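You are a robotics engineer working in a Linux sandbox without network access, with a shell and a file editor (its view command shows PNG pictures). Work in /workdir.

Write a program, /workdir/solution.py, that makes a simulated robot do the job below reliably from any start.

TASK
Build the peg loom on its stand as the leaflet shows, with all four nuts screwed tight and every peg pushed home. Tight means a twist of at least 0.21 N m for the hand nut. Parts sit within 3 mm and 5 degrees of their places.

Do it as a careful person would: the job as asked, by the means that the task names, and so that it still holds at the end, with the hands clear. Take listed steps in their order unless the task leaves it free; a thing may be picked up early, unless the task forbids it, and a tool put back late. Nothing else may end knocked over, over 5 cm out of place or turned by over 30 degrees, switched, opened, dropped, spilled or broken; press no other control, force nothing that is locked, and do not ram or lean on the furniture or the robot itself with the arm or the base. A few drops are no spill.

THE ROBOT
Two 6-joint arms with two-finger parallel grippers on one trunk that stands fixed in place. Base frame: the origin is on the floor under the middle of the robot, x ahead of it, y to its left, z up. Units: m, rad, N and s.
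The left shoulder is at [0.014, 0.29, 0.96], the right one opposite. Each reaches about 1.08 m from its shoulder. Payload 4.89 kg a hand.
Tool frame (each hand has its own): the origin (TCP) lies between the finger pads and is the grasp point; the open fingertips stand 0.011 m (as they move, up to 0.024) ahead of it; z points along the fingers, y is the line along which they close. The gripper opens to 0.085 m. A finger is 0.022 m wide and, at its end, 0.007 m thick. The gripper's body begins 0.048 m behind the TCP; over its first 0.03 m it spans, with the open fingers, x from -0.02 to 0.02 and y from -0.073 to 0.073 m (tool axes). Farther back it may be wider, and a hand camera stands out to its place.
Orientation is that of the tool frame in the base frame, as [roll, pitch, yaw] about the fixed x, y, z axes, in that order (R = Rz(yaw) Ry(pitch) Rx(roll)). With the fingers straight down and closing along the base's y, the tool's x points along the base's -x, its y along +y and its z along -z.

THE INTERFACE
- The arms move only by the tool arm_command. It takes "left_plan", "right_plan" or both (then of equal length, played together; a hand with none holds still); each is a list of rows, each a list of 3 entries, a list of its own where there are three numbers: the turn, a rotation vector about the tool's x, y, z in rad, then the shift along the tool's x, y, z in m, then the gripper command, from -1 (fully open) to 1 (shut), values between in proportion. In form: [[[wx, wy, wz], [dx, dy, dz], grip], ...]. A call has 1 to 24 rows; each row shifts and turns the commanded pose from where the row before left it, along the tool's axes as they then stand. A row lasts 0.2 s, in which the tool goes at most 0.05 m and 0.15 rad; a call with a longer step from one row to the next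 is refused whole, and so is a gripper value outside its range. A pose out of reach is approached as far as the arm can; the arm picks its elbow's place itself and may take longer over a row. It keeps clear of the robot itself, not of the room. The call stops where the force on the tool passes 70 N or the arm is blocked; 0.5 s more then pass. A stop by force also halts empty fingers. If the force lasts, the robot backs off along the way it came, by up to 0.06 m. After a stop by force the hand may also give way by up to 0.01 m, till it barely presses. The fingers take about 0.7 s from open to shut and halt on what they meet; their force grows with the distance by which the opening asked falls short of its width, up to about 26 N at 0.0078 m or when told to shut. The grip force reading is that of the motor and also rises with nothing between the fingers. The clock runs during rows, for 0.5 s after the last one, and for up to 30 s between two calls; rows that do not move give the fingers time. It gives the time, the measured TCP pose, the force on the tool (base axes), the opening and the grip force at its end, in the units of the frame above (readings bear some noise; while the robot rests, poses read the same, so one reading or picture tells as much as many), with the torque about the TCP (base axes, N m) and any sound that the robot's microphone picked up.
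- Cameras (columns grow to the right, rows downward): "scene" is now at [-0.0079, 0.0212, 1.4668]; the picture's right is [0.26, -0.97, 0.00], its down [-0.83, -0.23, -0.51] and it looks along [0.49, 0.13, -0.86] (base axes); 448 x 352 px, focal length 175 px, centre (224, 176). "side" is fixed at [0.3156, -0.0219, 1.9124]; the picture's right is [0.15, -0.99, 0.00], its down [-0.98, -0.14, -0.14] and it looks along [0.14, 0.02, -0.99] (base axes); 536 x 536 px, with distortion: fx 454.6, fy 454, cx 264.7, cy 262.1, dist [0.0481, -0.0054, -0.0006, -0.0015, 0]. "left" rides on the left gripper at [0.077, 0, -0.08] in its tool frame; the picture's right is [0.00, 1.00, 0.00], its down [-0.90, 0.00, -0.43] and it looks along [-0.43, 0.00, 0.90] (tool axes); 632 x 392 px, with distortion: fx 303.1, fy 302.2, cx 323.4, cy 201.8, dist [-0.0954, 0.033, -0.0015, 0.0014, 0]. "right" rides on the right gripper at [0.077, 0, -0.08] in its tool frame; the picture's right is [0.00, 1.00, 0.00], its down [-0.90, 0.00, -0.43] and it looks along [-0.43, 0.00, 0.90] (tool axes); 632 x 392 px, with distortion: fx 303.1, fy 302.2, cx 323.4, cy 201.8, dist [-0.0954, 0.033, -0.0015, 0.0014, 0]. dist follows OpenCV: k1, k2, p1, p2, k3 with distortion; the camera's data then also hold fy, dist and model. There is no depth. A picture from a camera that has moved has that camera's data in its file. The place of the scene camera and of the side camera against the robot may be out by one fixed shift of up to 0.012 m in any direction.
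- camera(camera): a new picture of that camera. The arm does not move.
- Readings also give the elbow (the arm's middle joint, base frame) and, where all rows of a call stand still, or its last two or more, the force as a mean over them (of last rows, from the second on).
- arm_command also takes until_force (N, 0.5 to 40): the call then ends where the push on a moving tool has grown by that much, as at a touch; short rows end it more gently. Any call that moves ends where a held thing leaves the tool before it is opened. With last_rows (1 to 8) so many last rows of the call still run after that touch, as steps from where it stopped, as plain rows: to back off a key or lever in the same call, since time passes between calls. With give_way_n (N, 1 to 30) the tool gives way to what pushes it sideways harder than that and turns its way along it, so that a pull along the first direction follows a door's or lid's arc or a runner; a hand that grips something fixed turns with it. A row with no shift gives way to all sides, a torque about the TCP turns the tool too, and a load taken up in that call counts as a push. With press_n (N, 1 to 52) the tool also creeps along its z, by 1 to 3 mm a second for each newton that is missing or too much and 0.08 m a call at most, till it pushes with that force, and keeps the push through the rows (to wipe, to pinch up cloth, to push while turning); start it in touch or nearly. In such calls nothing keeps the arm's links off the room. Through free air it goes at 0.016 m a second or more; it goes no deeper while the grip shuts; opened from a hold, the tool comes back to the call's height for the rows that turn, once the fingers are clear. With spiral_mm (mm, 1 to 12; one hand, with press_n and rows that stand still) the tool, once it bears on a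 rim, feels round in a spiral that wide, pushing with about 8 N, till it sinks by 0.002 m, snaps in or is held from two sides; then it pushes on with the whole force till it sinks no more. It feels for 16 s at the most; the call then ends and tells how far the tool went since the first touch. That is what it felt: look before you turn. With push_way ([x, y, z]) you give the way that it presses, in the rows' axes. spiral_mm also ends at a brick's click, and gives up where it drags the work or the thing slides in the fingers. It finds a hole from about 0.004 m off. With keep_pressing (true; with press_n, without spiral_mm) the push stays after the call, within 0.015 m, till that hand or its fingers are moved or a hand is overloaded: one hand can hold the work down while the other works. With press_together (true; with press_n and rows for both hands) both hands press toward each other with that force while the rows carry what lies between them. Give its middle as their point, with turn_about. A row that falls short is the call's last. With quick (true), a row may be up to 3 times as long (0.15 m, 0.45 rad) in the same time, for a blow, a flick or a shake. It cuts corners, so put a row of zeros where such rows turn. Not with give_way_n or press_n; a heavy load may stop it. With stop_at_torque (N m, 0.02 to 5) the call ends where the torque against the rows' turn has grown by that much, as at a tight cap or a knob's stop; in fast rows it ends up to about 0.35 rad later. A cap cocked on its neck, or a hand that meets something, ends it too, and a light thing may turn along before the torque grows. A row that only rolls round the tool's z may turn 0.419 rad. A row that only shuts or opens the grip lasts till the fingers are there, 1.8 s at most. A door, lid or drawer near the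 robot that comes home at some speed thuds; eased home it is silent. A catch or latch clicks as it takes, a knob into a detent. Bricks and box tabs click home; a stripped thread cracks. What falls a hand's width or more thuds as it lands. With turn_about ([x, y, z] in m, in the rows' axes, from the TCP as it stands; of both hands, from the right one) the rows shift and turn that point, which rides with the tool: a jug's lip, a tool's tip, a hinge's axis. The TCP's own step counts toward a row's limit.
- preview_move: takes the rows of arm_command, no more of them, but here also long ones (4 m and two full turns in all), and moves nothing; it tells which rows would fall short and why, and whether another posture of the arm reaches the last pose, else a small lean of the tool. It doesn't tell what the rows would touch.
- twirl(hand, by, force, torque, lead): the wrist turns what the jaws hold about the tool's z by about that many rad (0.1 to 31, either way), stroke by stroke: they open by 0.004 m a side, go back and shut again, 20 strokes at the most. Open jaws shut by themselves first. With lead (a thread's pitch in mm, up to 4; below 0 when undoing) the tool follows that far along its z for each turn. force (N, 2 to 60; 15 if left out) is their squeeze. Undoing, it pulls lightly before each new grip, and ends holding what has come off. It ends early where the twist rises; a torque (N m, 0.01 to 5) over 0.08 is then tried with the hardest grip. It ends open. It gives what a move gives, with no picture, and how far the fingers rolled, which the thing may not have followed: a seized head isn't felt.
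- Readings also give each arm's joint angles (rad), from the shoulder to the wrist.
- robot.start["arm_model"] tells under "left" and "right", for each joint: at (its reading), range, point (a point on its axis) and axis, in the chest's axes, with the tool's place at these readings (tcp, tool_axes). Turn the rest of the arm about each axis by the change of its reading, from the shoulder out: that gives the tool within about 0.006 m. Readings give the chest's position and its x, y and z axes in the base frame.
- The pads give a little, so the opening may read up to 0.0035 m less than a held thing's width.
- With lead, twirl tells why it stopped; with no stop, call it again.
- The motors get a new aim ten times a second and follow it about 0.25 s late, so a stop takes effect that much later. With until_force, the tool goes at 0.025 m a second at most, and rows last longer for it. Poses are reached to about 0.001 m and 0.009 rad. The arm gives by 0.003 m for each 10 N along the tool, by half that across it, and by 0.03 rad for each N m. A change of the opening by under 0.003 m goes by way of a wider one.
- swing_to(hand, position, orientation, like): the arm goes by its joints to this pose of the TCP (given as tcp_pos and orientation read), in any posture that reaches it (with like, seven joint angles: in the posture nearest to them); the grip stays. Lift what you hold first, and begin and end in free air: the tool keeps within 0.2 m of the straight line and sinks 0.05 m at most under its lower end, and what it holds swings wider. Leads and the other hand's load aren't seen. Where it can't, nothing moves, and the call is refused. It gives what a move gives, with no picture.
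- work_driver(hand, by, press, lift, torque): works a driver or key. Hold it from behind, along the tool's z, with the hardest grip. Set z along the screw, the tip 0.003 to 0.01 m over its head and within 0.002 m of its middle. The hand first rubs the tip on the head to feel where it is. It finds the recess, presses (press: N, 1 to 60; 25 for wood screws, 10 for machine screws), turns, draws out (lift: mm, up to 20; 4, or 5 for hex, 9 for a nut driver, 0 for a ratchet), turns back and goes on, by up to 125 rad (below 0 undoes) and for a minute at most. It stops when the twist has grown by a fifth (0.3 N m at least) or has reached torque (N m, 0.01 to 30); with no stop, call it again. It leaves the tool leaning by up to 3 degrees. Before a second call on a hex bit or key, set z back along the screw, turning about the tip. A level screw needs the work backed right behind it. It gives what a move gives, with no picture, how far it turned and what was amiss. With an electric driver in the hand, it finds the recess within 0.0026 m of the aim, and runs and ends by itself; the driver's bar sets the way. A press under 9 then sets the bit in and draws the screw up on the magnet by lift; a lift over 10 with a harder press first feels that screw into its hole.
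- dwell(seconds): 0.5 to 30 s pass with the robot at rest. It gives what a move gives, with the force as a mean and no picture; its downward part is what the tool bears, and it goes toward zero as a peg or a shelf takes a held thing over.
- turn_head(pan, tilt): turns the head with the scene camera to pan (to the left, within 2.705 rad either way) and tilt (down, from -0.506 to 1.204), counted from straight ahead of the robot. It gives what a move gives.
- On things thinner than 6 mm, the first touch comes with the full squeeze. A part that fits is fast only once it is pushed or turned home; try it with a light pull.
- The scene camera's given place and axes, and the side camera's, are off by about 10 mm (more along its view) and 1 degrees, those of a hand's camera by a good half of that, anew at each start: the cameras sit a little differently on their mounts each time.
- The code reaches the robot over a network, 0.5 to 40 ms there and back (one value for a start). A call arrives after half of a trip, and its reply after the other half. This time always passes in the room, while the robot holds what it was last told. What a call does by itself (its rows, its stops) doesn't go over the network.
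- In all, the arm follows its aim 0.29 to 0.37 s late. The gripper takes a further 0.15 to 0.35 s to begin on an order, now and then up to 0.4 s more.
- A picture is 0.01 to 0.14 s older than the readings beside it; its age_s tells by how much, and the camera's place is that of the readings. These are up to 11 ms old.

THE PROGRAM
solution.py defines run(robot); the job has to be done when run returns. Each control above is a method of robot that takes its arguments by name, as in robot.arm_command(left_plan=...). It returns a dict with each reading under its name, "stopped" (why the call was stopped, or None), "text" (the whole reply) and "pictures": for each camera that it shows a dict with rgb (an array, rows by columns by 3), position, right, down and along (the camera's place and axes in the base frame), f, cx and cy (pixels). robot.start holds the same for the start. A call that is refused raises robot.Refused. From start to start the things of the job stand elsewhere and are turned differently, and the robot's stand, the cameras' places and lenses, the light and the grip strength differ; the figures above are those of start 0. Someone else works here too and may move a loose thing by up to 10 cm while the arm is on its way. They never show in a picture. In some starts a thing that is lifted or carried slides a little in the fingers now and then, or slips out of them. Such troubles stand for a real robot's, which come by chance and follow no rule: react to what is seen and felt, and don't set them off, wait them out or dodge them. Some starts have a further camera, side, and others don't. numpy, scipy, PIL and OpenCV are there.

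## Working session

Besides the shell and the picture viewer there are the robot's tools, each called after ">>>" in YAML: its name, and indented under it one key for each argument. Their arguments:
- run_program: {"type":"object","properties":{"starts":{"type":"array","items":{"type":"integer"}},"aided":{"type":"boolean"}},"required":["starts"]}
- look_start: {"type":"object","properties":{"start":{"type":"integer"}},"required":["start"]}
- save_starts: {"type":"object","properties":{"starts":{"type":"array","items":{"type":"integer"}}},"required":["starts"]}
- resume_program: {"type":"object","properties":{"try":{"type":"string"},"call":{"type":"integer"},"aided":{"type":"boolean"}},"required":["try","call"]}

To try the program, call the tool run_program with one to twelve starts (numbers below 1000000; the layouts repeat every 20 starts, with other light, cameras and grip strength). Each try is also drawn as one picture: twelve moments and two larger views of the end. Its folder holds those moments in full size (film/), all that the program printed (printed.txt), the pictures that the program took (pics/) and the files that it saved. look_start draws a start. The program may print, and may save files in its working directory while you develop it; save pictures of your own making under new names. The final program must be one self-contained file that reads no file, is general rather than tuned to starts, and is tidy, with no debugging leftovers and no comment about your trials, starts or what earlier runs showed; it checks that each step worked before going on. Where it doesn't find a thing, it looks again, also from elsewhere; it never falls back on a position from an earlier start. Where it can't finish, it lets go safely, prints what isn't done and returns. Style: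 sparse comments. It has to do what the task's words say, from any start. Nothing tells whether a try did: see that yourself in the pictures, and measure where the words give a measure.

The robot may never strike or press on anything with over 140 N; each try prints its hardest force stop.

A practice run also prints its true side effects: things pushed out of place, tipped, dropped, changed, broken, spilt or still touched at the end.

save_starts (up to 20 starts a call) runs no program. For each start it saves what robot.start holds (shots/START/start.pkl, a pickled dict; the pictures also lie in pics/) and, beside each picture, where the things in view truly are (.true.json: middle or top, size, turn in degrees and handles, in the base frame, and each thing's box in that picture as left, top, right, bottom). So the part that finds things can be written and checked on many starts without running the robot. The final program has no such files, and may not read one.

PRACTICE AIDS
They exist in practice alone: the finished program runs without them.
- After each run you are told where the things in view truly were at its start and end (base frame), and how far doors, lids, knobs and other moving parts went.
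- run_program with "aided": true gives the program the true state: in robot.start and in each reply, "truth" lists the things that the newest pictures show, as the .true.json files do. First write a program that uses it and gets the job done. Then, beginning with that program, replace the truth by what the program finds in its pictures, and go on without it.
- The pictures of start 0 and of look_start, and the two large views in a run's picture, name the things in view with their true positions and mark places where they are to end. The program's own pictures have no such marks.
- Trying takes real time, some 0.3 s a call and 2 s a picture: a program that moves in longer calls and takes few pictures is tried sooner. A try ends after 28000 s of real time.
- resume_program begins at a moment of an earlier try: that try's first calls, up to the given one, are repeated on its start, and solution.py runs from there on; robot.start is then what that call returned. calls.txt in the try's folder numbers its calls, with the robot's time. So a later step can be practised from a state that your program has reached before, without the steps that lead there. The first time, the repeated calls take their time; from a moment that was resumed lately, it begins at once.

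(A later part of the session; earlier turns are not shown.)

View /workdir/runs/041_start164/film.png

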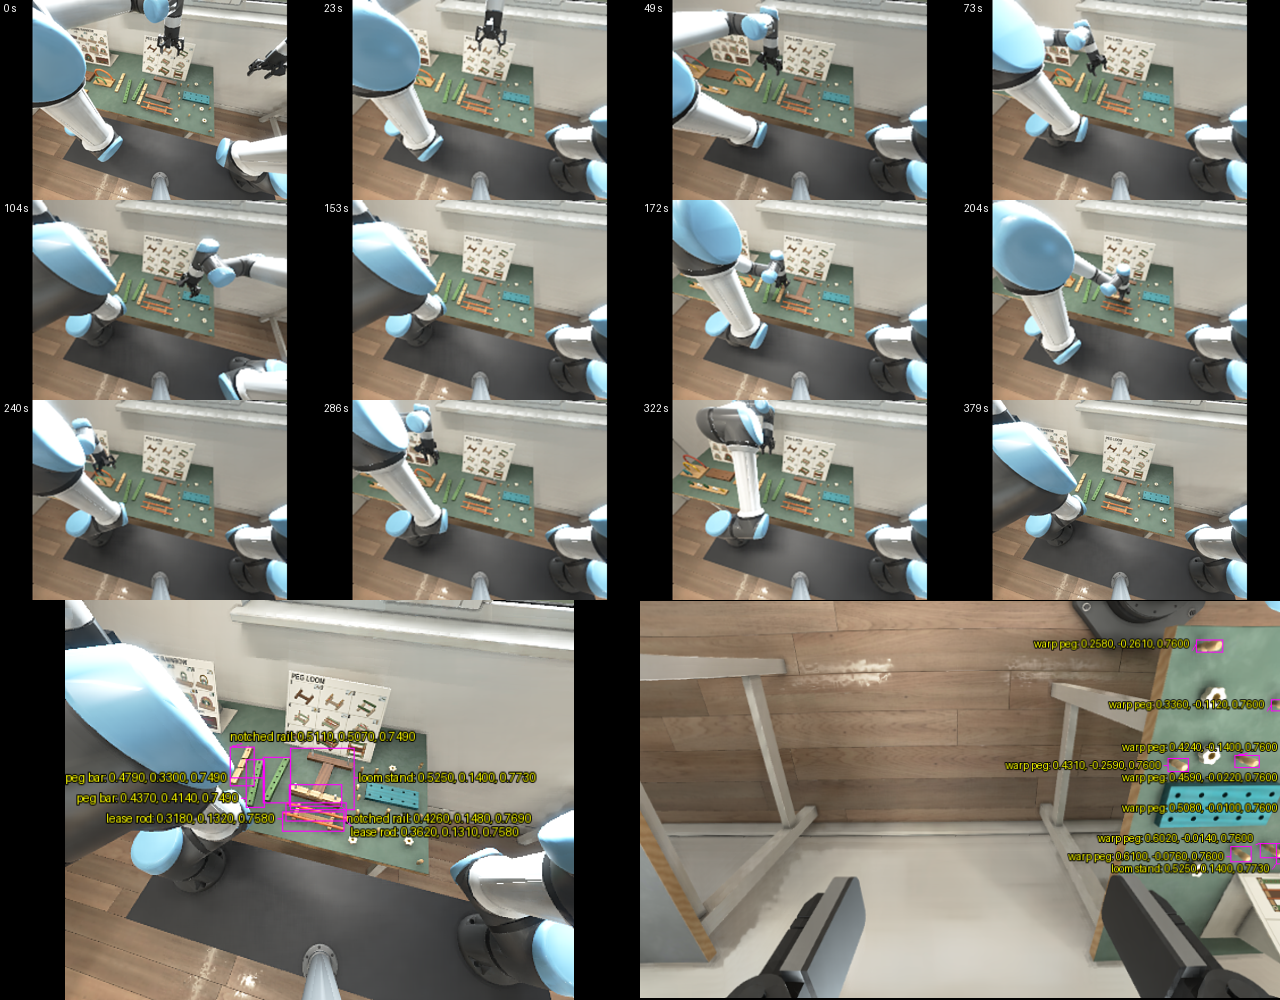

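```bash
cd /workdir && wc -l src/* && cat src/c_arm.py src/d_bench.py
```

```text
    87 src/a_geom.py
   189 src/aa_shapes.py
   124 src/b_view.py
   341 src/bb_fit.py
   180 src/c_arm.py
   239 src/d_bench.py
   789 src/e_build.py
  1949 total


class Arm:
    def __init__(self, robot, side):
        self.robot, self.side = robot, side
        model = robot.start['arm_model'][side]
        self.joints = [i for i, axis in enumerate(model['axis']) if any(axis)]
        self.home, self.limits, points, axes = (np.array(model[k])[self.joints] for k in ('at', 'range', 'point', 'axis'))
        chest = pose(robot.start['chest position'], np.array(robot.start['chest axes']).T)
        self.points = apply(chest, points)
        self.axes = axes / norm(axes, axis=1)[:, None] @ chest[:3, :3].T
        self.tip = chest @ pose(model['tcp'], np.array(model['tool_axes']).T)
        # The last joint is counted so that it grows as the hand rolls about its z.
        self.signs = np.r_[np.ones(5), np.sign(self.axes[5] @ self.tip[:3, 2])]
        self.axes, self.home, self.limits = self.axes * self.signs[:, None], self.home * self.signs, np.sort(self.limits * self.signs[:, None])
        self.park = pose(self.points[0] * (1, 1, 0) + (0.3, np.sign(self.points[0, 1]) * 0.18, HIGH), tool(0))
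        self.mount, self.tone = np.zeros(6), table_tone(robot.start['pictures'][side]['rgb'])
        self.order = -1.0
        self.load, self.hold, self.grip_width = None, np.eye(4), 0.0
        self.read(robot.start)

    def read(self, reply):
        get = lambda key: np.array(reply[f'{self.side}_{key}'], float)
        self.T = pose(get('tcp_pos'), Rotation.from_euler('xyz', get('orientation')).as_matrix())
        self.p, self.R = self.T[:3, 3], self.T[:3, :3]
        self.q = get('joint angles')[self.joints] * self.signs
        self.width, self.force, self.torque = float(get('width')), get('contact_force'), get('ft_torque')
        self.stopped = reply['stopped']
        if self.load:
            self.load.T = self.T @ self.hold

    @property
    def holding(self):
        return self.load is not None and self.width > max(self.grip_width - 0.0065, 0.004)

    def look(self):
        return View(self.robot.camera(camera=self.side)['pictures'][self.side], self)

    def distance(self, p):
        return norm((p - self.points[0])[:2])

    def chain(self, q):
        """The tool's pose and each joint's point and axis."""
        R, t, points, axes = np.eye(3), np.zeros(3), [], []
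        for point, axis, angle in zip(self.points, self.axes, q - self.home):
            points.append(R @ point + t)
            axes.append(R @ axis)
            R = R @ turn(axis * angle)
            t = points[-1] - R @ point
        return pose(t, R) @ self.tip, np.array(points), np.array(axes)

    def guess(self, T):
        q = self.home.copy()
        pan = wrap(heading(T[:3, 3] - self.points[0]) - heading(self.tip[:3, 3] - self.points[0]))
        level = turn(swing(T[:3, 2], -Z)) @ T[:3, 1]
        q[0] += pan * self.axes[0, 2]
        q[5] = wrap(q[5] + (heading(level) - heading(self.tip[:3, 1]) - pan) * self.axes[5, 2])
        return q

    def solve(self, T):
        """Joint angles for a pose with the elbow up and some margin to every limit, or None."""
        q = self.guess(T)
        for _ in range(25):
            now, points, axes = self.chain(q)
            error = np.r_[T[:3, 3] - now[:3, 3], rotvec(T[:3, :3] @ now[:3, :3].T)]
            if norm(error) < 5e-4:
                q[5] = wrap(q[5])
                inside = np.all(q > self.limits[:, 0] + 0.05) and np.all(q < self.limits[:, 1] - 0.05)
                return q if inside and 0.4 < q[4] < np.pi - 0.4 else None
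            J = np.c_[np.cross(axes, now[:3, 3] - points), axes].T
            step = np.linalg.solve(J.T @ J + 1e-5 * np.eye(6), J.T @ error)
            q += step * min(1, 0.5 / np.abs(step).max())
            q[2] = np.clip(q[2], 0.22, self.limits[2, 1] - 0.06)
        return None

    def reaches(self, *poses):
        """Whether the arm can go through these poses; near its body the robot itself is asked."""
        angles = [self.solve(T) for T in poses]
        if any(q is None for q in angles) or np.ptp([q[5] for q in angles]) > 2:
            return False
        if all(T[0, 3] > 0.4 and T[2, 2] < -0.9 for T in poses):
            return True
        high = [shifted(T, max(1.05 - T[2, 3], 0) * Z) for T in (self.T, poses[0])]
        way = self.line(*high, self.twist_to(angles[0]))
        way = high[:1] + way[::-len(way) // 6][::-1] + list(poses)
        short = self.robot.preview_move(**{self.side + '_plan': self.rows(way)}).get(self.side + ' hand would fall short')
        return all(int(row) <= len(way) - len(poses) for row in re.findall(r'\d+', (short or '').split('(')[0]))

    def line(self, A, B, twist=None, step=0.04):
        """Poses from A to B; twist picks the way round about the tool's axis."""
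        lean = swing(A[:3, 2], B[:3, 2])
        roll = heading((turn(lean) @ A[:3, :3]).T @ B[:3, 0])
        if twist is not None:
            roll = twist + wrap(roll - twist)
        way = B[:3, 3] - A[:3, 3]
        n = int(max(norm(way) / step, np.hypot(norm(lean), roll) / 0.14)) + 1
        return [pose(A[:3, 3] + way * t, turn(lean * t) @ A[:3, :3] @ turn(roll * t * Z)) for t in np.arange(1, n + 1) / n]

    def twist_to(self, q):
        """The roll about the tool's axis that keeps the wrist within its range on the way to q."""
        return -(q - self.q)[[0, 5]] @ np.sign(self.axes[[0, 5], 2])

    def rows(self, poses):
        steps = [inverse(A) @ B for A, B in zip([self.T] + poses, poses)]
        return [[rotvec(S[:3, :3]).tolist(), S[:3, 3].tolist(), self.order] for S in steps]

    def still(self, count):
        return [[[0, 0, 0], [0, 0, 0], self.order]] * count

    def play(self, rows, **options):
        """Plays rows; False if they ended at the touch or twist asked for."""
        for i in range(0, len(rows), 24):
            self.read(self.robot.arm_command(**{self.side + '_plan': rows[i:i + 24]}, **options))
            if self.load and not self.holding:
                raise Trouble(f'the {self.load.shape.name} has slipped out')
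            if self.stopped and not (options and 'asked' in self.stopped or 'spiral_mm' in options and not re.search('limit|left the', self.stopped)):
                raise Trouble(self.stopped)
            if self.stopped:
                return False
        return True

    def follow(self, path):
        self.play(self.rows(path) + self.still(3))
        if norm(self.p - path[-1][:3, 3]) > 0.02:
            raise Trouble(f'the {self.side} arm fell short')

    def steady(self, T):
        """The nearest pose that the wrist can hold: it turns in steps about each of the tool's axes."""
        error = rotvec(self.R.T @ T[:3, :3])
        return pose(T[:3, 3], self.R @ turn(WRIST_STEP * np.round(error / WRIST_STEP) * (np.abs(error) > 0.56 * WRIST_STEP)))

    def step(self, T, step=0.02, **options):
        return self.play(self.rows(self.line(self.T, self.steady(T), step=step)) + self.still(3), **options)

    def settle(self, T, tolerance, tries=10):
        """Corrects the pose in free air until the point between the fingertips is within tolerance."""
        for i in range(tries + 1):
            near = self.steady(T)
            error = apply(T, 0.025 * Z) - apply(pose(self.p, near[:3, :3]), 0.025 * Z)
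            if i == tries or norm(error * (1, 1, 0.3)) < tolerance + 0.00005 * i and np.allclose(near[:3, :3], self.R):
                break
            self.step(pose(self.p + error, T[:3, :3]))
        if norm(error) > tolerance + 0.003:
            raise Trouble(f'the {self.side} hand does not get there')

    def advance(self, T, way, force, step=0.004):
        """Goes to T along way, or until it meets something with that force; gives the distance left."""
        for _ in range(6):
            left = (T[:3, 3] - self.p) @ way
            if left < 0.0006 or not self.step(shifted(T, -max(left - 0.015, 0) * way), step, until_force=force):
                break
        return (T[:3, 3] - self.p) @ way

    def press(self, force, rows=8, **options):
        """Pushes down until the hand bears with that force and sinks no more."""
        for _ in range(8):
            before = self.p[2]
            self.play(self.still(rows), press_n=force, push_way=(-self.R[2]).tolist(), **options)
            if options or before - self.p[2] < 0.004 and self.force[2] > 0.6 * force:
                return

    def relax(self, free):
        """Gives way until the hand bears no more than it did in free air."""
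        for _ in range(3):
            push = self.R.T @ (self.force - free)
            if norm(push) < 2.5:
                return
            self.play([[[0, 0, 0], (push * (0.00012, 0.00012, 0.00027)).clip(-0.008, 0.008).tolist(), self.order]] + self.still(3))

    def roll(self, angle, rate=0.4, lead=0.0, **options):
        """Turns about the tool's axis by at most rate in a row, and goes along it by lead for each full turn."""
        count = int(abs(angle) / rate) + 1
        return self.play([[[0, 0, angle / count], [0, 0, lead * angle / count / (2 * np.pi)], self.order]] * count + self.still(2), **options)

    def set_opening(self, width):
        self.order = float(np.clip(1 - 2 * width / 0.085, -1, 1))

    def grip(self, width):
        self.set_opening(width)
        self.play(self.still(3))


def arm_room(arm, T, tree, table):
    """How far the forearm stays from the table and from the points of a tree; -1 for a pose out of reach."""
    q = arm.solve(T)
    if q is None:
        return -1
    joints = arm.chain(q)[1][2:5]
    links = np.linspace(joints[:-1], joints[1:], 8).reshape(-1, 3)
    return min(links[:, 2].min() - table - 0.1, tree.query(links)[0].min(initial=1) - 0.07)


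class Bench:
    """What is known of the table and the things on it."""

    def __init__(self, views):
        centre = np.mean([view.onto(view.K[:2, 2], HIGH - 0.4) for view in views], axis=0)
        self.table = min(np.arange(HIGH - 0.6, HIGH - 0.25, 0.01), key=lambda z: self.discord(views, centre, z))
        self.stand, self.fixtures, self.loose, self.built = None, [], [], []
        self.clutter, self.border, self.trail = np.zeros((0, 3)), None, []
        for shape, count, least in ((STAND, 1, 0.55), (BLOCK, 1, 0.55), (BAR, 2, 0.5), (RAIL, 2, 0.55)):
            for _, T in candidates(shape, shape.rests[0], views, self.things, self.table, centre, 0.58, least):
                thing = Thing(shape, T)
                same = [other for other in self.things if other.shape is shape]
                if len(same) == count or any(norm(other.p - thing.p) < 0.025 for other in same):
                    continue
                if shape is STAND:
                    self.stand = thing
                else:
                    (self.loose if shape in KIT else self.fixtures).append(thing)
            if self.stand is None:
                raise Trouble('the stand is not in sight')
        self.find_leaflets(views)

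    def find_leaflets(self, views):
        """Takes every pale upright sheet that faces the stand for a leaflet; the foot of a wall may count too."""
        self.fixtures, sheets = [thing for thing in self.fixtures if thing.shape is not LEAFLET], []
        for _, T in candidates(LEAFLET, np.eye(4), views, self.things, self.table, self.stand.p, 0.4, 0.5, 40):
            if apply(inverse(T), self.stand.p)[0] < -0.1 and all(norm(sheet.p - T[:3, 3]) > 0.15 for sheet in sheets):
                sheets.append(Thing(LEAFLET, T))
        self.fixtures += sheets[:4]

    @staticmethod
    def discord(views, centre, z):
        area = Map(views, centre, 0.45, 0.008, z)
        mean, several = area.mean('table'), area.valid.sum(0) > 1
        return ((list(area.layers('table')) - mean) ** 2 * area.valid).sum(0)[several].sum() / (mean * area.valid.sum(0))[several].sum()

    @property
    def things(self):
        return [self.stand] * (self.stand is not None) + self.fixtures + self.built + self.loose

    def others(self, *things):
        return [thing for thing in self.things if thing not in things]

    def cloud(self, *without):
        return np.concatenate([thing.cloud for thing in self.others(*without)])

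    def missing(self, shape):
        return KIT[shape] - sum(thing.shape is shape for thing in self.built + self.loose)

    def calibrate(self, arm, views):
        landmarks = [thing for thing in self.things if thing.shape in (STAND, BLOCK, BAR, RAIL)]
        table, misfit = calibrate(arm, views, self.things, landmarks, self.table)
        for thing in self.others(*landmarks):
            thing.T = shifted(thing.T, (table - self.table) * Z)
        self.table = table
        return misfit

    def chart(self, views):
        """Notes the table's border and where things of no known shape stand on it."""
        area = Map(views, self.stand.p, 0.7, 0.006, self.table + 0.005, self.things, self.table)
        bare = area.most('table') > 0.5
        labels = ndimage.label(ndimage.binary_opening(bare, iterations=2) | ~area.seen & (ndimage.distance_transform_edt(~bare) < 6))[0]
        top = bare & (labels == np.bincount(labels[bare & (labels > 0)]).argmax())
        self.border = cv2.convexHull(area.points[top][:, :2].copy())
        inside = cv2.fillConvexPoly(np.zeros(bare.shape, np.uint8), cv2.convexHull(np.argwhere(top)[:, ::-1].astype(np.int32)), 1)
        strange = ndimage.binary_opening(ndimage.binary_erosion(inside, iterations=3) & area.seen & ~bare, np.ones((6, 6)))
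        self.clutter = np.concatenate([area.points[::2, ::2][strange[::2, ::2]] + z * Z for z in (0.04, 0.11)])

    def measure_loom(self, views, reach=0.005):
        """Fits the stand with all that is built on it as one body."""
        solids = STAND.solids + [s.moved(t.seat) for t in self.built for s in t.shape.solids if t.shape is not NUT]
        others = self.others(self.stand, *(t for t in self.built if t.shape is not NUT))
        loom, fits = Shape('loom', 'warm', solids), []
        for shift in grid((0, 0.01, -0.01), (0, 0.01, -0.01), [0]):
            fits.append(Fit(Thing(loom, self.stand.T @ pose(shift)), views, others, FLAT, reach))
            if fits[-1].weakest() > 0.4:
                break
        fit = max(fits, key=Fit.weakest)
        self.note('loom w%.2f' % fit.weakest(), fit, np.r_[(fit.p - self.stand.p)[:2], wrap(heading(fit.T[:3, 0]) - heading(self.stand.T[:3, 0]))])
        if fit.quality < 0.45 or fit.weakest() < 0.25:
            return False
        self.place_stand(fit.T)
        return True

    def place_stand(self, T):
        self.stand.T = T
        for thing in self.built:
            thing.T = T @ thing.seat

    def locate_loom(self, views):
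        """Measures the loom, and searches for it nearby if it is not where it was; False if it is not found."""
        old, others = self.stand.T, self.others(self.stand, *self.built)
        if self.measure_loom(views, 0.008):
            return True
        for _, T in candidates(STAND, STAND.rests[0], views, others, self.table, self.stand.p, 0.2, 0.1, 4):
            self.place_stand(T if T[:3, 0] @ old[:3, 0] > 0 else spun(T, np.pi))
            if self.measure_loom(views, 0.012):
                return True
        self.place_stand(old)
        return False

    def update(self, views, centre, radius):
        """Checks the things in view and searches for the parts that are not accounted for; False if the loom is not seen."""
        sight = lambda thing: sorted((v for v in views if v.shows(thing) > 0.6), key=lambda v: norm(v.p - thing.p))[:4]
        located = bool(sight(self.stand)) and self.locate_loom(sight(self.stand))
        self.loose = [thing for thing in self.loose if not thing.astray]
        for thing in self.loose[:]:
            if sight(thing):
                fit = best_fit(thing, sight(thing), self.others(thing))
                if fit.good:
                    thing.T = fit.T
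                elif fit.count > 20:
                    self.loose.remove(thing)
        for shape, seat in self.due():
            part = Thing(shape, self.stand.T @ seat)
            if self.missing(shape) > 0 and sight(part) and not any(overlap(thing, part) for thing in self.loose):
                fit = best_fit(part, sight(part), self.others(self.stand), reach=0.003)
                self.note('seat ' + shape.name, fit, fit.p - part.p)
                part.T = fit.T
                self.loose += [part] * bool(fit.good and self.fills(part, seat))
        for shape in KIT:
            if self.missing(shape) > 0:
                others = [thing for thing in self.things if thing.shape is not RACK or shape is not ROD]
                fits = find(shape, views, others, self.table, centre, radius, 2 * self.missing(shape) + 4)
                for fit in [fit for fit in fits if self.plausible(Thing(shape, fit.T), views)][:self.missing(shape)]:
                    self.loose.append(Thing(shape, fit.T))
                    self.clutter = self.clutter[cKDTree(self.loose[-1].cloud[:, :2]).query(self.clutter[:, :2])[0] > 0.02]
            rods = [thing for thing in self.loose if thing.shape is ROD and thing.p[2] > self.table + 0.012]
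            if len(rods) == 2 and abs(rods[0].axis @ rods[1].axis) > 0.99 and norm(rods[0].p - rods[1].p) < 0.06:
                rack = Thing(RACK, pose([*(rods[0].p + rods[1].p)[:2] / 2, self.table], rods[0].T[:3, :3]))
                self.fixtures = [thing for thing in self.fixtures if thing.shape is not RACK] + [rack]
        return located

    def plausible(self, part, views):
        """Whether a part can lie there: on the table, not inside another thing and, if a rod, with its colour."""
        if gaps(self.stand.T, STAND.boxes, part.cloud).min() < -0.004 or any(overlap(thing, part) for thing in self.loose + self.built):
            return False
        core = part.p + np.outer(np.linspace(-0.1, 0.1, 20), part.axis)
        orange = part.shape is not ROD or any(view.sample(view.mask('orange'), view.project(core)).mean() > 0.3 for view in views)
        return orange and self.open_to_parts(part.p[None])[0]

    def open_to_parts(self, points, margin=0.015):
        """Which points are over the table and not under or behind a leaflet."""
        planes = ConvexHull(self.border[:, 0]).equations
        allowed = (points[:, :2] @ planes[:, :2].T + planes[:, 2]).max(1) < margin
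        for sheet in (thing for thing in self.fixtures if thing.shape is LEAFLET):
            x, y, _ = apply(inverse(sheet.T), points).T
            allowed &= (x < -0.002) | (x > 0.4) | (np.abs(y) > 0.225)
        return allowed

    def find_astray(self, shape, views, centre):
        clutter = cKDTree(self.clutter[:, :2])
        allowed = lambda points: self.open_to_parts(points, -0.01) & (clutter.query(points[:, :2])[0] > 0.02)
        return find_astray(shape, views, self.things, self.table, centre, allowed)

    def fills(self, part, seat):
        target = Thing(part.shape, self.stand.T @ seat)
        error = (part.p - target.p) * ((0.6, 0.6, 0.2) if part.shape is NUT else 1)
        return norm(error) < 0.0025 and part.upright and abs(part.axis @ target.axis) > (0.98 if part.shape is NUT else 0.997)

    def in_the_way(self, part):
        return part.astray or any((np.abs(apply(inverse(T), part.cloud)[:, :2]) < (0.098, 0.117)).all(1).any() for T in self.track())

    def track(self):
        """The stand's pose, and its poses on the way back if it has been slid aside."""
        places = self.trail + [self.stand.p]
        return [self.stand.T] + [pose(p, self.stand.T[:3, :3]) for a, b in zip(places, places[1:]) for p in np.linspace(a, b, 12)]

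    def count_built(self, part, seat):
        self.loose.remove(part)
        self.built.append(part)
        part.seat, part.astray = seat, False

    def due(self):
        """The steps whose places are still empty."""
        return [(shape, seat) for shape, seat in STEPS if not any(t.shape is shape and np.allclose(t.seat[:2, 3], seat[:2, 3]) for t in self.built)]

    def floor(self, obstacles):
        """Which cells of the table are free, on a grid along the stand's axes, and a function that gives the cells of points."""
        cell = lambda points: np.round(((points[..., :2] - self.stand.p[:2]) @ self.stand.T[:2, :2] + 0.7) / CELL).astype(np.int32)
        index = lambda points: tuple(np.moveaxis(cell(points).clip(0, 279), -1, 0))
        free = cv2.fillConvexPoly(np.zeros((280, 280), np.uint8), cell(self.border[:, 0])[:, ::-1].copy(), 1)
        free[index(np.r_[obstacles, self.clutter])] = 0
        return free, index

    def traps(self, part):
        """Whether a small part lies on the table between the stand's feet."""
        return not part.shape.long and (np.abs(apply(inverse(self.stand.T), part.p)) < (0.115, 0.09, 0.021)).all()

    def threaded(self, part):
        """The places along a beam, from its middle, at which a stud runs through it."""
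        tips = apply(inverse(part.T) @ self.stand.T, np.c_[STUDS, np.full(4, 0.062)])
        reach = STUD_SPAN.get(part.shape, 1)
        return [x - np.sign(x) * 0.005 for x, y, z in tips if np.hypot(abs(x) - reach, y) < 0.006 and z * np.sign(part.T[2, 2]) > -0.009]

    def escapes(self, part):
        """Ways of two legs on which the loom can slide away from a part; on the first it may sweep the part along."""
        x, y, _ = apply(inverse(self.stand.T), part.p)
        out = self.stand.T[:3, :3] @ (np.sign(x) * X if abs(y) < 0.1 else np.sign(y) * Y)
        free, index = self.floor(self.cloud(self.stand, *self.built, *filter(self.traps, self.loose)))
        free = cv2.erode(free, np.ones((int(0.21 / CELL) + 1, int(0.24 / CELL) + 1)))
        room = (cv2.distanceTransform(free, cv2.DIST_L2, 3) - cv2.distanceTransform(1 - free, cv2.DIST_L2, 3)) * CELL
        legs, share = grid(*[np.arange(-0.42, 0.43, 0.012)] * 2, (0.04, 0.06, 0.08, 0.1, 0.12)), np.linspace(0, 1, 40)[:, None, None]
        first, second = legs * (1, 1, 0), -legs[:, 2:] * out
        clear = room[index(self.stand.p + np.r_[share * first, first + share[::3] * second])]
        left_at = np.maximum((part.p - self.stand.p - first) @ out, 0.03) + legs[:, 2] - 0.03 * (not self.traps(part))
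        costs = norm(first, axis=1) + 30 * np.maximum(0.02 - clear, 0).mean(0) + 10 * np.maximum(0.15 - left_at, 0)
        order = np.argsort(costs)
        order = order[((clear.min(0) >= min(clear[0, 0], 0.005)) & (left_at > 0.115))[order]]
        return [(self.stand.p + first[i], self.stand.p + first[i] + second[i]) for i in order[:600:12]]

    def spots(self, part, R, tilt=0 * X):
        """Free places for a part to lie in this orientation, turned any way about the vertical, as penalties and poses.

        With a tilt, each pose is the one from which the part falls into the place about its lowest edge."""
        footprint = grid(np.linspace(-0.105, 0.105, 12), np.linspace(-0.118, 0.118, 12), [0])
        free, index = self.floor(np.concatenate([self.cloud(part)] + [apply(T, footprint) for T in self.track()]))
        room = cv2.distanceTransform(free, cv2.DIST_L2, 3) * CELL
        cells, yaws = grid(*[np.arange(-0.4, 0.41, 0.025)] * 2) + self.stand.p[:2], [turn(a * Z) for a in np.arange(12) * np.pi / 6]
        body = part.shape.cloud[::len(part.shape.cloud) // 24] @ R.T
        clear = np.array([room[index(cells[:, None] + (body @ yaw.T)[:, :2])].min(1) for yaw in yaws])
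        penalties = 100 * np.maximum(0.07 - clear, 0) + 8 * norm(cells - part.p[:2], axis=1)
        order = np.argwhere(clear > 0.03)[np.argsort(penalties[clear > 0.03])]
        held = turn(tilt) @ R
        edge = part.shape.cloud[(part.shape.cloud @ held[2]).argmin()]
        resting = pose([*(R @ edge - held @ edge)[:2], -held[2] @ edge], held)
        return [(penalties[i, j], pose([*cells[j], self.table], yaws[i]) @ resting) for i, j in np.r_[order[:24], order[24:2500:25]]]
```

```bash
cd /workdir && sed -n 1,420p src/e_build.py
```

```text
class Builder:
    def __init__(self, robot):
        self.arms = [Arm(robot, side) for side in ('left', 'right')]
        self.faults = (Trouble, robot.Refused, ValueError, LookupError, RuntimeError, np.linalg.LinAlgError, cv2.error)
        self.random = np.random.default_rng(0)
        self.arm, self.bench, self.place, self.free = None, None, None, None
        self.failures, self.tight = 0, 0

    # Moving

    def use(self, arm):
        if self.arm not in (None, arm):
            self.travel(self.arm.park)
        self.arm = arm

    def route(self, goal):
        """Poses through free air to a goal, as low as the things on the table allow, or None."""
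        arm, q = self.arm, self.arm.solve(goal)
        if q is None:
            return None
        cloud = np.r_[self.bench.cloud(arm.load), self.bench.clutter] if self.bench else np.zeros((0, 3))
        hand = hand_boxes(max(arm.width, 0.0425 * (1 - arm.order)))
        bodies = [(np.eye(4), hand)] + ([(arm.hold, np.array([span(arm.load.shape.half)]))] if arm.load else [])
        table = self.bench.table if self.bench else 0

        def room(T):
            return np.min([np.r_[gaps(T @ at, boxes, cloud), lowest(T @ at, boxes) - table] for at, boxes in bodies], axis=0)

        tree, ends = cKDTree(cloud), np.minimum(room(arm.T), room(goal))
        elbowroom = np.clip(min(arm_room(arm, T, tree, table) for T in (arm.T, goal)), -0.05, 0) - 0.003
        # An arm that has ended up too stretched or too near a limit needs some way to get out of that.
        grace = 0.15 * (arm.solve(arm.T) is None)
        for margin, z in itertools.product((0.02, 0.007), [0, *np.arange(max(arm.p[2], goal[2, 3]), HIGH + 0.08, 0.02)]):
            up, over = (shifted(T, max(z - T[2, 3], 0) * Z) for T in (arm.T, goal))
            path = arm.line(arm.T, up) + arm.line(up, over, arm.twist_to(q)) + arm.line(over, goal)
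            need = np.minimum(ends, margin) - 0.003
            checked = (T for T in path[::3] if norm(T[:3, 3] - arm.p) >= grace)
            if all((room(T) >= need).all() for T in path) and all(arm_room(arm, T, tree, table) > elbowroom for T in checked):
                return path
        return None

    def travel(self, goal):
        path = self.route(goal)
        if path is None:
            raise Trouble(f'no free way for the {self.arm.side} arm')
        self.arm.follow(path)

    def ranked(self, arm, options, opening, part, hover):
        """Yields the hand poses that are free and within reach, the best first. Options are (penalty, pose)."""
        cloud, hand, rated = self.bench.cloud(part), hand_boxes(opening), []
        tree, all_round = cKDTree(cloud), cKDTree(np.r_[cloud, self.bench.clutter])
        for penalty, T in options:
            close = cloud[tree.query(T[:3, 3], 200)[1]]
            if T[2, 2] < -0.45 and lowest(T, hand) > self.bench.table + 0.001 and gaps(T, hand, close).min() > 0.001:
                near = cloud[norm(cloud - T[:3, 3], axis=1) < 0.33]
                room = min(gaps(U, hand, near).min(initial=1) for U in (T, backed(T, 0.02), backed(T, 0.05)))
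                if room > 0.001:
                    wrist, penalty = arm.guess(T)[5], penalty + self.failures * self.random.random()
                    rated.append((penalty + 600 * max(0.008 - room, 0) + 0.3 * abs(wrist - arm.q[5]) + 3 * (abs(wrist) > 2.8), T))
        for _, T in sorted(rated, key=lambda item: item[0]):
            if arm_room(arm, T, all_round, self.bench.table) > 0 and arm.reaches(backed(T, hover), T):
                yield T

    # Looking

    def overview(self, reach=0.0):
        views = []
        for arm, y in ((self.arms[1], -0.15), (self.arms[0], 0.1), (self.arms[0], 0.42)):
            self.use(arm)
            arm.set_opening(0.085)
            for x, pitch in ((0.48, 0.4), (0.62, -0.1)):
                self.travel(pose([x - reach, y * (1 + 4 * reach), HIGH], tool(0, pitch)))
                views.append(arm.look())
        return views

    def survey(self, target, count, vantages=VANTAGES):
        """Pictures of a place from several sides."""
        arm, views = self.arm, []
        arm.set_opening(0.085)
        ahead, hand = heading(self.bench.stand.p - arm.points[0]) / 2, hand_boxes(0.085)
        cloud = np.r_[self.bench.cloud(), self.bench.clutter]
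        tree = cKDTree(cloud)
        for yaw, pitch, aside, distance in vantages:
            R = tool(ahead + yaw, pitch)
            T = pose(target + R @ (aside * Y - CAMERA - distance * GAZE), R)
            path = gaps(T, hand, cloud).min() > 0.03 and arm_room(arm, T, tree, self.bench.table) > 0 and arm.reaches(T) and self.route(T)
            if path:
                arm.follow(path)
                views.append(arm.look())
            if len(views) == count:
                break
        return views

    def prepare(self):
        """Finds the things on the table and calibrates both hand cameras on them."""
        for arm in self.arms:
            arm.step(shifted(arm.T, (HIGH - arm.p[2]) * Z), 0.04)
        for arm in self.arms:
            self.use(arm)
        for reach in (0, 0.08, -0.05):
            try:
                self.bench = None
                views = self.overview(reach)
                self.bench = bench = Bench(views)
                for arm in self.arms:
                    self.use(arm)
                    side = [t.p for t in bench.others(bench.stand) if t.shape is not LEAFLET and (t.p - bench.stand.p) @ (-bench.stand.p[1], bench.stand.p[0], 0) * arm.points[0, 1] > 0]
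                    aim = bench.stand.p + np.clip(np.mean(side or [bench.stand.p], axis=0) - bench.stand.p, -0.18, 0.18)
                    views += self.survey(aim * (0.92, 1, 1), 7)
                    if bench.calibrate(arm, [view for view in views if view.arm is arm]) > 0.6:
                        raise Trouble(f'the pictures of the {arm.side} camera do not agree')
                break
            except self.faults as trouble:
                print('looking again:', trouble)
        else:
            raise Trouble('the workplace could not be made out')
        bench.find_leaflets(views)
        bench.chart(views)
        bench.update(views, bench.stand.p, 0.5)
        bench.chart(views)
        lines = sorted((0.082, -0.082), key=lambda x: -norm(apply(bench.stand.T, x * X)[:2]))
        if lines[0] < 0:
            bench.place_stand(spun(bench.stand.T, np.pi))

    def look_at(self, place, count, vantages=VANTAGES):
        self.use(min(self.arms, key=lambda arm: abs(arm.distance(place) - 0.5) + 0.15 * (arm is not self.arm)))
        return self.survey(np.array([*place[:2], self.bench.table]), count, vantages)

    def spot_astray(self, shape, views, place):
        """Looks for a part that lies on or against something, then again from close by; gives it and how sure that is."""
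        views = views + self.look_at(place, 2, VANTAGES[3:])
        part, sure = self.bench.find_astray(shape, views, place)
        self.note('astray?', None, [sure / 1000, *(part.p if part else ())])
        if part:
            views += self.look_at(part.p, 3, CLOSE_VANTAGES)
            self.bench.update(views[::-1], part.p, 0.06)
        if not part or self.bench.missing(shape) <= 0:
            return None, 0
        closer = self.bench.find_astray(shape, views, part.p)
        return (part, sure) if closer[1] < 0.5 and sure > 0.6 else closer

    def search(self, shape):
        """Looks around the place of the last work, and farther out while no loose part of that shape is known."""
        bench, guesses, located = self.bench, [(None, 0.4)], False
        sweep = [bench.stand.p + turn(a * Z) @ (0.24 * X) for a in (1.6, -1.6, 3.1, -0.7, 0.7, -2.4, 2.4)]
        for i, place in enumerate([self.place, bench.stand.p] + sweep):
            views = self.look_at(place, 3)
            located |= bool(views) and bench.update(views, place, 0.28)
            if views and bench.missing(shape) > 0:
                guesses.append(self.spot_astray(shape, views, place))
                self.note('astray', None, [guesses[-1][1] / 1000, *(guesses[-1][0].p if guesses[-1][0] else ())])
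                if max(sure for _, sure in guesses) > (0.58 if i else 0.7):
                    break
            if located and (bench.missing(shape) <= 0 or i > 0 and any(part.shape is shape for part in bench.loose)):
                return
        part = max(guesses, key=lambda guess: guess[1])[0]
        if part:
            bench.loose.append(part)
        else:
            self.failures += 3

    # Handling

    def pinches(self, part, yaws, pitches, offsets, tips, width):
        """Hand poses whose fingertips reach down to that height around points along the part, with penalties."""
        pads, options = hand_boxes(width)[:2], []
        for yaw, pitch, offset in itertools.product(yaws, pitches, offsets):
            T = pose(part.p + offset, tool(yaw, pitch)) @ pose((0.011 * np.sin(pitch), 0, 0.003 - pads[0, 1, 2]))
            height = max(tips + offset[2], self.bench.table + 0.002)
            options.append((8 * abs(pitch) + 100 * norm(offset), shifted(T, (height - lowest(T, pads)) * Z)))
        return options

    def grasps(self, part, overturn):
        """The hand poses that pinch a part squarely, to carry or to overturn it, and the width that they meet."""
        shape, standing = part.shape, abs(part.axis[2]) > 0.7
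        yaws = np.arange(24) * np.pi / 12 if standing else heading(part.axis) + np.array([0, np.pi])
        if standing and shape is NUT:
            yaws = heading(part.T[:3, 0]) + (np.arange(12) + 0.5) * FACET
        width = 2 * (shape.half[np.abs(part.T[2, 1:3]).argmin() + 1] if shape.long else shape.half[0])
        offsets = (0, 0.02, -0.02, 0.04, -0.04) if shape.long else (0,) if standing else (0.009,) if shape is PEG else (0.003,)
        pitches = (0,) if standing else (0, 0.25, -0.25, 0.5, -0.5)
        depth = 0.0005 if shape is PEG and standing else 0.008 if shape is ROD or shape is NUT and not part.upright else 0.0045
        if overturn and not shape.long:
            pitches = (0.96, 0.8, -0.6, -0.8) + (0.5, -0.35) * (shape is NUT and not standing)
        elif overturn and part.inverted:
            offsets, pitches, depth = span(shape.half[0] - 0.02), (0.96,), 0.007
        elif overturn:
            depth = 0.0075 - shape.half[1]
        options = self.pinches(part, yaws, pitches, np.outer(offsets, part.axis), part.p[2] - depth, width)
        return [(penalty + more, T @ inverse(part.T) @ grasp) for more, T in self.rolled(shape, part.T) for penalty, grasp in options], width

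    def overturns(self, part, grasp):
        """Places for a part that is not upright, turned towards upright as far as the hand can take it."""
        axis = swing(grasp[:3, 2], -Z) if part.inverted else swing(part.T[:3, 2], Z)
        if part.shape.long:
            angle, short = (np.pi, 1.13) if part.inverted else (np.pi / 2, 0.8)
        else:
            angle, short = np.pi / 2, 0.4 * (part.shape is NUT and not part.inverted)
        return self.bench.spots(part, turn(angle * axis / norm(axis)) @ part.T[:3, :3], -short * axis / norm(axis))

    @staticmethod
    def rolled(shape, T):
        """A rod is the same when rolled, which lets the hand lean away from the pegs."""
        return [(10 * abs(angle), T @ pose(0 * X, turn(angle * X))) for angle in ((0, 0.22, -0.22) if shape is ROD else (0,))]

    def alike(self, shape, target):
        return [option for angle in ((0, np.pi) if shape.long else np.arange(24) * np.pi / 12) for option in self.rolled(shape, spun(target, angle))]

    @staticmethod
    def places(targets, hold):
        return [(penalty, T @ inverse(hold)) for penalty, T in targets]

    def by_reach(self, *places):
        return sorted(self.arms, key=lambda arm: sum(abs(arm.distance(p) - 0.52) for p in places) + 0.15 * (arm is not self.arm))

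    def plan(self, part, targets):
        """An arm and a grasp with which the part can be brought to one of the targets or, without any, be overturned."""
        options, width = self.grasps(part, not targets)
        for slack, arm in itertools.product((0.014, 0.008), self.by_reach(part.p, *(T[:3, 3] for _, T in targets[:1]))):
            for grasp in itertools.islice(self.ranked(arm, options, width + slack, part, 0.08), 12 if targets else 30):
                places = self.places(targets or self.overturns(part, grasp), inverse(grasp) @ part.T)
                if next(self.ranked(arm, places, width + 0.012, part, 0.06), None) is not None:
                    return arm, inverse(part.T) @ grasp, width, slack
        return None

    def inspect(self, part, grasp):
        """Fits a part from above the hand pose that grasps it."""
        arm = self.arm
        wide = part.shape.long and self.route(grasp @ pose((0.03, 0, -0.15)))
        if wide:
            arm.follow(wide)
        else:
            self.travel(backed(grasp, 0.08))
        view = arm.look()
        return best_fit(part, [view], self.bench.others(part), FLAT, 0.008), view

    def pinch(self, part, grasp, width, leeway):
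        """Goes down to a grasp, unless it is held up by more than the leeway, and shuts the fingers."""
        arm, way = self.arm, grasp[:3, 2]
        above = backed(grasp, (part.cloud[:, 2].max() + 0.005 + leeway - lowest(grasp, hand_boxes(width)[:2])) / -way[2])
        arm.follow(self.route(above) or arm.line(arm.T, above))
        arm.settle(above, 0.001)
        self.free = arm.force
        left = arm.advance(grasp, way, 5)
        if left > leeway:
            raise Trouble(f'the fingers met something beside the {part.shape.name}')
        arm.settle(backed(grasp, (left + 0.002) * bool(arm.stopped and left > 0.0015)), 0.0007, 3)
        arm.grip(0)
        arm.grip_width = arm.width

    def take(self, part, arm, grasp, width, slack):
        self.use(arm)
        arm.set_opening(width + slack)
        planned, self.place = part.T @ grasp, part.p
        fit, _ = self.inspect(part, planned)
        if not fit.good:
            raise Trouble(f'the {part.shape.name} is not where it was')
        if abs(part.axis[2]) > 0.7:
            facet = wrap(heading(fit.T[:3, 0]) - heading(part.T[:3, 0]), FACET) * (part.shape is NUT)
            grasp = spun(shifted(planned, fit.p - part.p), facet)
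        elif fit.T[:3, 2] @ part.T[:3, 2] > 0:
            grasp = fit.T @ grasp
        else:
            part.T = fit.T
            raise Trouble(f'the {part.shape.name} lies the other way round')
        part.T = fit.T
        self.pinch(part, grasp, width, 0.0015)
        self.note('width', None, [arm.width])
        if not -0.0055 < arm.width - width < 0.003:
            raise Trouble(f'the {part.shape.name} was not caught squarely')
        # The pads centre the part and square it up, so only its pitch and its place along them are as seen.
        seen, meant = inverse(arm.T) @ part.T, inverse(grasp) @ part.T
        pitch = rotvec(seen[:3, :3] @ meant[:3, :3].T)[1]
        arm.load, arm.hold = part, pose(seen[:3, 3] * (1, 0, 1), turn(pitch * Y) @ meant[:3, :3])

    def lift(self):
        """Raises the held part straight up until it is clear of all that is next to it."""
        arm = self.arm
        cloud, body = self.bench.cloud(arm.load), arm.load.cloud
        near = cloud[cKDTree(body[:, :2]).query(cloud[:, :2])[0] < 0.012, 2]
        arm.step(shifted(arm.T, np.clip(near.max(initial=0) + 0.02 - body[:, 2].min(), 0.035, 0.08) * Z))
        self.note('lift', None, (self.free - arm.force) / 1000)

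    def release(self):
        arm = self.arm
        arm.load = None
        arm.grip(arm.width + 0.012)
        arm.step(backed(arm.T, 0.045), 0.012)

    def set_down(self, targets):
        """Lowers the held part to one of the targets until it touches the table."""
        arm, part = self.arm, self.arm.load
        hand, places = hand_boxes(arm.width + 0.012), self.places(targets, arm.hold)
        lifts = [max(self.bench.table + 0.0015 - lowest(T, hand), 0) for _, T in places]
        places = [(penalty + 300 * lift, shifted(T, lift * Z)) for (penalty, T), lift in zip(places, lifts)]
        goal = next(self.ranked(arm, places, arm.width + 0.012, part, 0.06), None)
        if goal is None:
            raise Trouble(f'no free place for the {part.shape.name}')
        self.travel(shifted(goal, 0.04 * Z))
        arm.settle(shifted(goal, (0.03 if part.astray else 0.012) * Z), 0.002)
        free = arm.force
        arm.advance(shifted(goal, -0.003 * Z), -Z, 3, 0.002)
        arm.relax(free)
        arm.hold = inverse(arm.T) @ shifted(part.T, (self.bench.table - part.cloud[:, 2].min()) * Z)
        part.T, self.place = arm.T @ arm.hold, part.p

    def put_aside(self):
        """Lays the held part on the open table, the way up that it is nearest to."""
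        part = self.arm.load
        up = min((rest[2, :3] for rest in part.shape.rests), key=lambda side: -side @ part.T[2, :3])
        level = turn(swing(part.axis, part.axis * (1, 1, 0) if abs(part.axis[2]) < 0.7 else np.sign(part.axis[2]) * Z)) @ part.T[:3, :3]
        if part.shape is not ROD and up @ level[2] > 0.95:
            level = turn(swing(level @ up, Z)) @ level
        self.set_down(self.bench.spots(part, level))
        self.release()

    def relay(self, part, targets):
        """Moves a part to a free place from which it can be taken further; False if there is no such way."""
        spots = self.bench.spots(part, part.T[:3, :3])
        for spot in spots[1::3] if spots and self.plan(part, spots) else []:
            way = self.plan(Thing(part.shape, spot[1]), targets) and self.plan(part, [spot])
            if way:
                self.take(part, *way)
                self.lift()
                self.set_down([spot])
                self.release()
                return True
        return False

    def unfold(self):
        """Lowers a beam that leans on its far end until it lies; meanwhile it pivots between the pads."""
        arm, part = self.arm, self.arm.load
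        foot = part.cloud[part.cloud[:, 2] < part.cloud[:, 2].min() + 0.002].mean(0)
        fall, lean, spoke = swing(part.T[:3, 2], Z), swing(arm.R[:, 2], -Z), apply(arm.T, 0.015 * Z) - foot
        path = [pose(foot + 0.99 * turn(t * fall) @ spoke, turn(min(1.3 * t, 1) * lean) @ arm.R) for t in np.arange(1, 20) * 0.05]
        arm.load, self.place = None, foot + turn(fall) @ spoke / 2
        arm.follow([backed(T, 0.015) for T in path])

    def overturn(self, part, way):
        """Turns a part towards upright and looks how it came to rest."""
        inverted = part.inverted
        self.take(part, *way)
        targets = self.overturns(part, self.arm.T)
        self.lift()
        self.set_down(targets)
        part.astray = True
        if inverted and part.shape.long:
            self.unfold()
        self.release()
        self.search(part.shape)

    def tell_top(self, part):
        """Looks at the faces of a beam that lies on its side, to tell which is its top."""
        yaw = heading(part.T[:3, 2]) - heading(self.bench.stand.p - self.by_reach(part.p)[0].points[0]) / 2
        views = self.look_at(part.p, 2, [(yaw + side, pitch, 0, 0.24) for pitch in (-0.4, -0.2) for side in (0, np.pi)])
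        if views:
            fits = [Fit(Thing(part.shape, spun(part.T, a)), views, self.bench.others(part)) for a in (0, np.pi)]
            self.note('top', fits[0], [fits[0].score / 1000, fits[1].score / 1000, fits[1].marks / 1000])
            part.T = max(fits, key=lambda fit: fit.score).T

    def rough_grasps(self, part):
        """Yields arms, hand poses, widths and openings that get some hold on a part which lies awkwardly."""
        own, frame, cloud = heading(part.axis), heading(self.bench.stand.T[:3, 0]), self.bench.cloud(part)
        yaws = [own, own + np.pi / 2, frame, frame + np.pi / 2, own + 0.35, own - 0.35, own + 0.8, own - 0.8]
        for yaw in yaws[:1 if part.shape.long else None]:
            width = np.ptp(part.cloud @ tool(yaw)[:, 1])
            if part.shape.long:
                offsets = np.outer(self.bench.threaded(part) or np.linspace(-1, 1, 11) * (part.shape.half[0] - 0.01), part.axis)
            else:
                offsets = np.outer(np.arange(-3, 4) * 0.0035, turn(yaw * Z) @ X)
            options = self.pinches(part, (yaw, yaw + np.pi), np.arange(-6, 8) * 0.13, offsets, part.p[2] - 0.004, width)
            for slack, arm in itertools.product((0.018, 0.008), self.by_reach(part.p)):
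                jaws = np.array([span(np.array([0.011, (width + slack) / 2, 0.023]))])
                for grasp in self.ranked(arm, options, width + slack, part, 0.08):
                    if part.shape.long or gaps(grasp, jaws, cloud).min() > 0:
                        yield arm, grasp, width, width + slack

    def extract(self, part):
        """Gets hold of a part that lies awkwardly and takes it to the open table; False if the fingers can not get at it."""
        arm, grasp, width, opening = next(self.rough_grasps(part), (None,) * 4)
        if arm is None:
            return False
        self.use(arm)
        arm.set_opening(opening)
        self.travel(backed(grasp, 0.08))
        self.pinch(part, grasp, width, 0.008)
        self.note('rough width', None, [arm.width, width])
        if not part.shape.half.min() < arm.width < width + 0.008:
            raise Trouble(f'the fingers missed the {part.shape.name}')
        hold = inverse(arm.T) @ part.T
        arm.load, arm.hold, arm.grip_width = part, pose(hold[:3, 3] * (1, 0, 1), hold[:3, :3]), 0.0
        start = arm.T
        clear = arm.step(backed(start, 0.04 if part.shape.long else 0.08), 0.01, until_force=6)
        if clear:
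            self.lift()
        if not clear or self.free[2] - arm.force[2] > 2.5:
            arm.load = None
            arm.step(start, 0.01)
            raise Trouble(f'the {part.shape.name} hangs on something')
        self.put_aside()
        return True

    def slide(self, ways):
        """Takes the loom by a bar and slides it over the table through the places of one of the ways; False if none will do."""
        bench, handles = self.bench, []
        for bar in (thing for thing in bench.built if thing.shape is BAR):
            options, width = self.grasps(bar, False)
            handles += [(bar, arm, T) for arm in self.by_reach(bar.p) for T in itertools.islice(self.ranked(arm, options, width + 0.014, bar, 0.08), 1)]
        tree = cKDTree(np.r_[bench.cloud(), bench.clutter])
        for way, (bar, arm, grasp) in itertools.product(ways, handles):
            poses = [grasp] + [shifted(grasp, place - bench.stand.p) for place in way]
            if all(arm_room(arm, T, tree, bench.table) > 0 for T in poses) and arm.reaches(*poses, backed(poses[-1], 0.08)):
                break
        else:
            return False
        self.take(bar, arm, inverse(bar.T) @ grasp, width, 0.014)
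        arm.load, offset = None, bench.stand.p - arm.p
        try:
```

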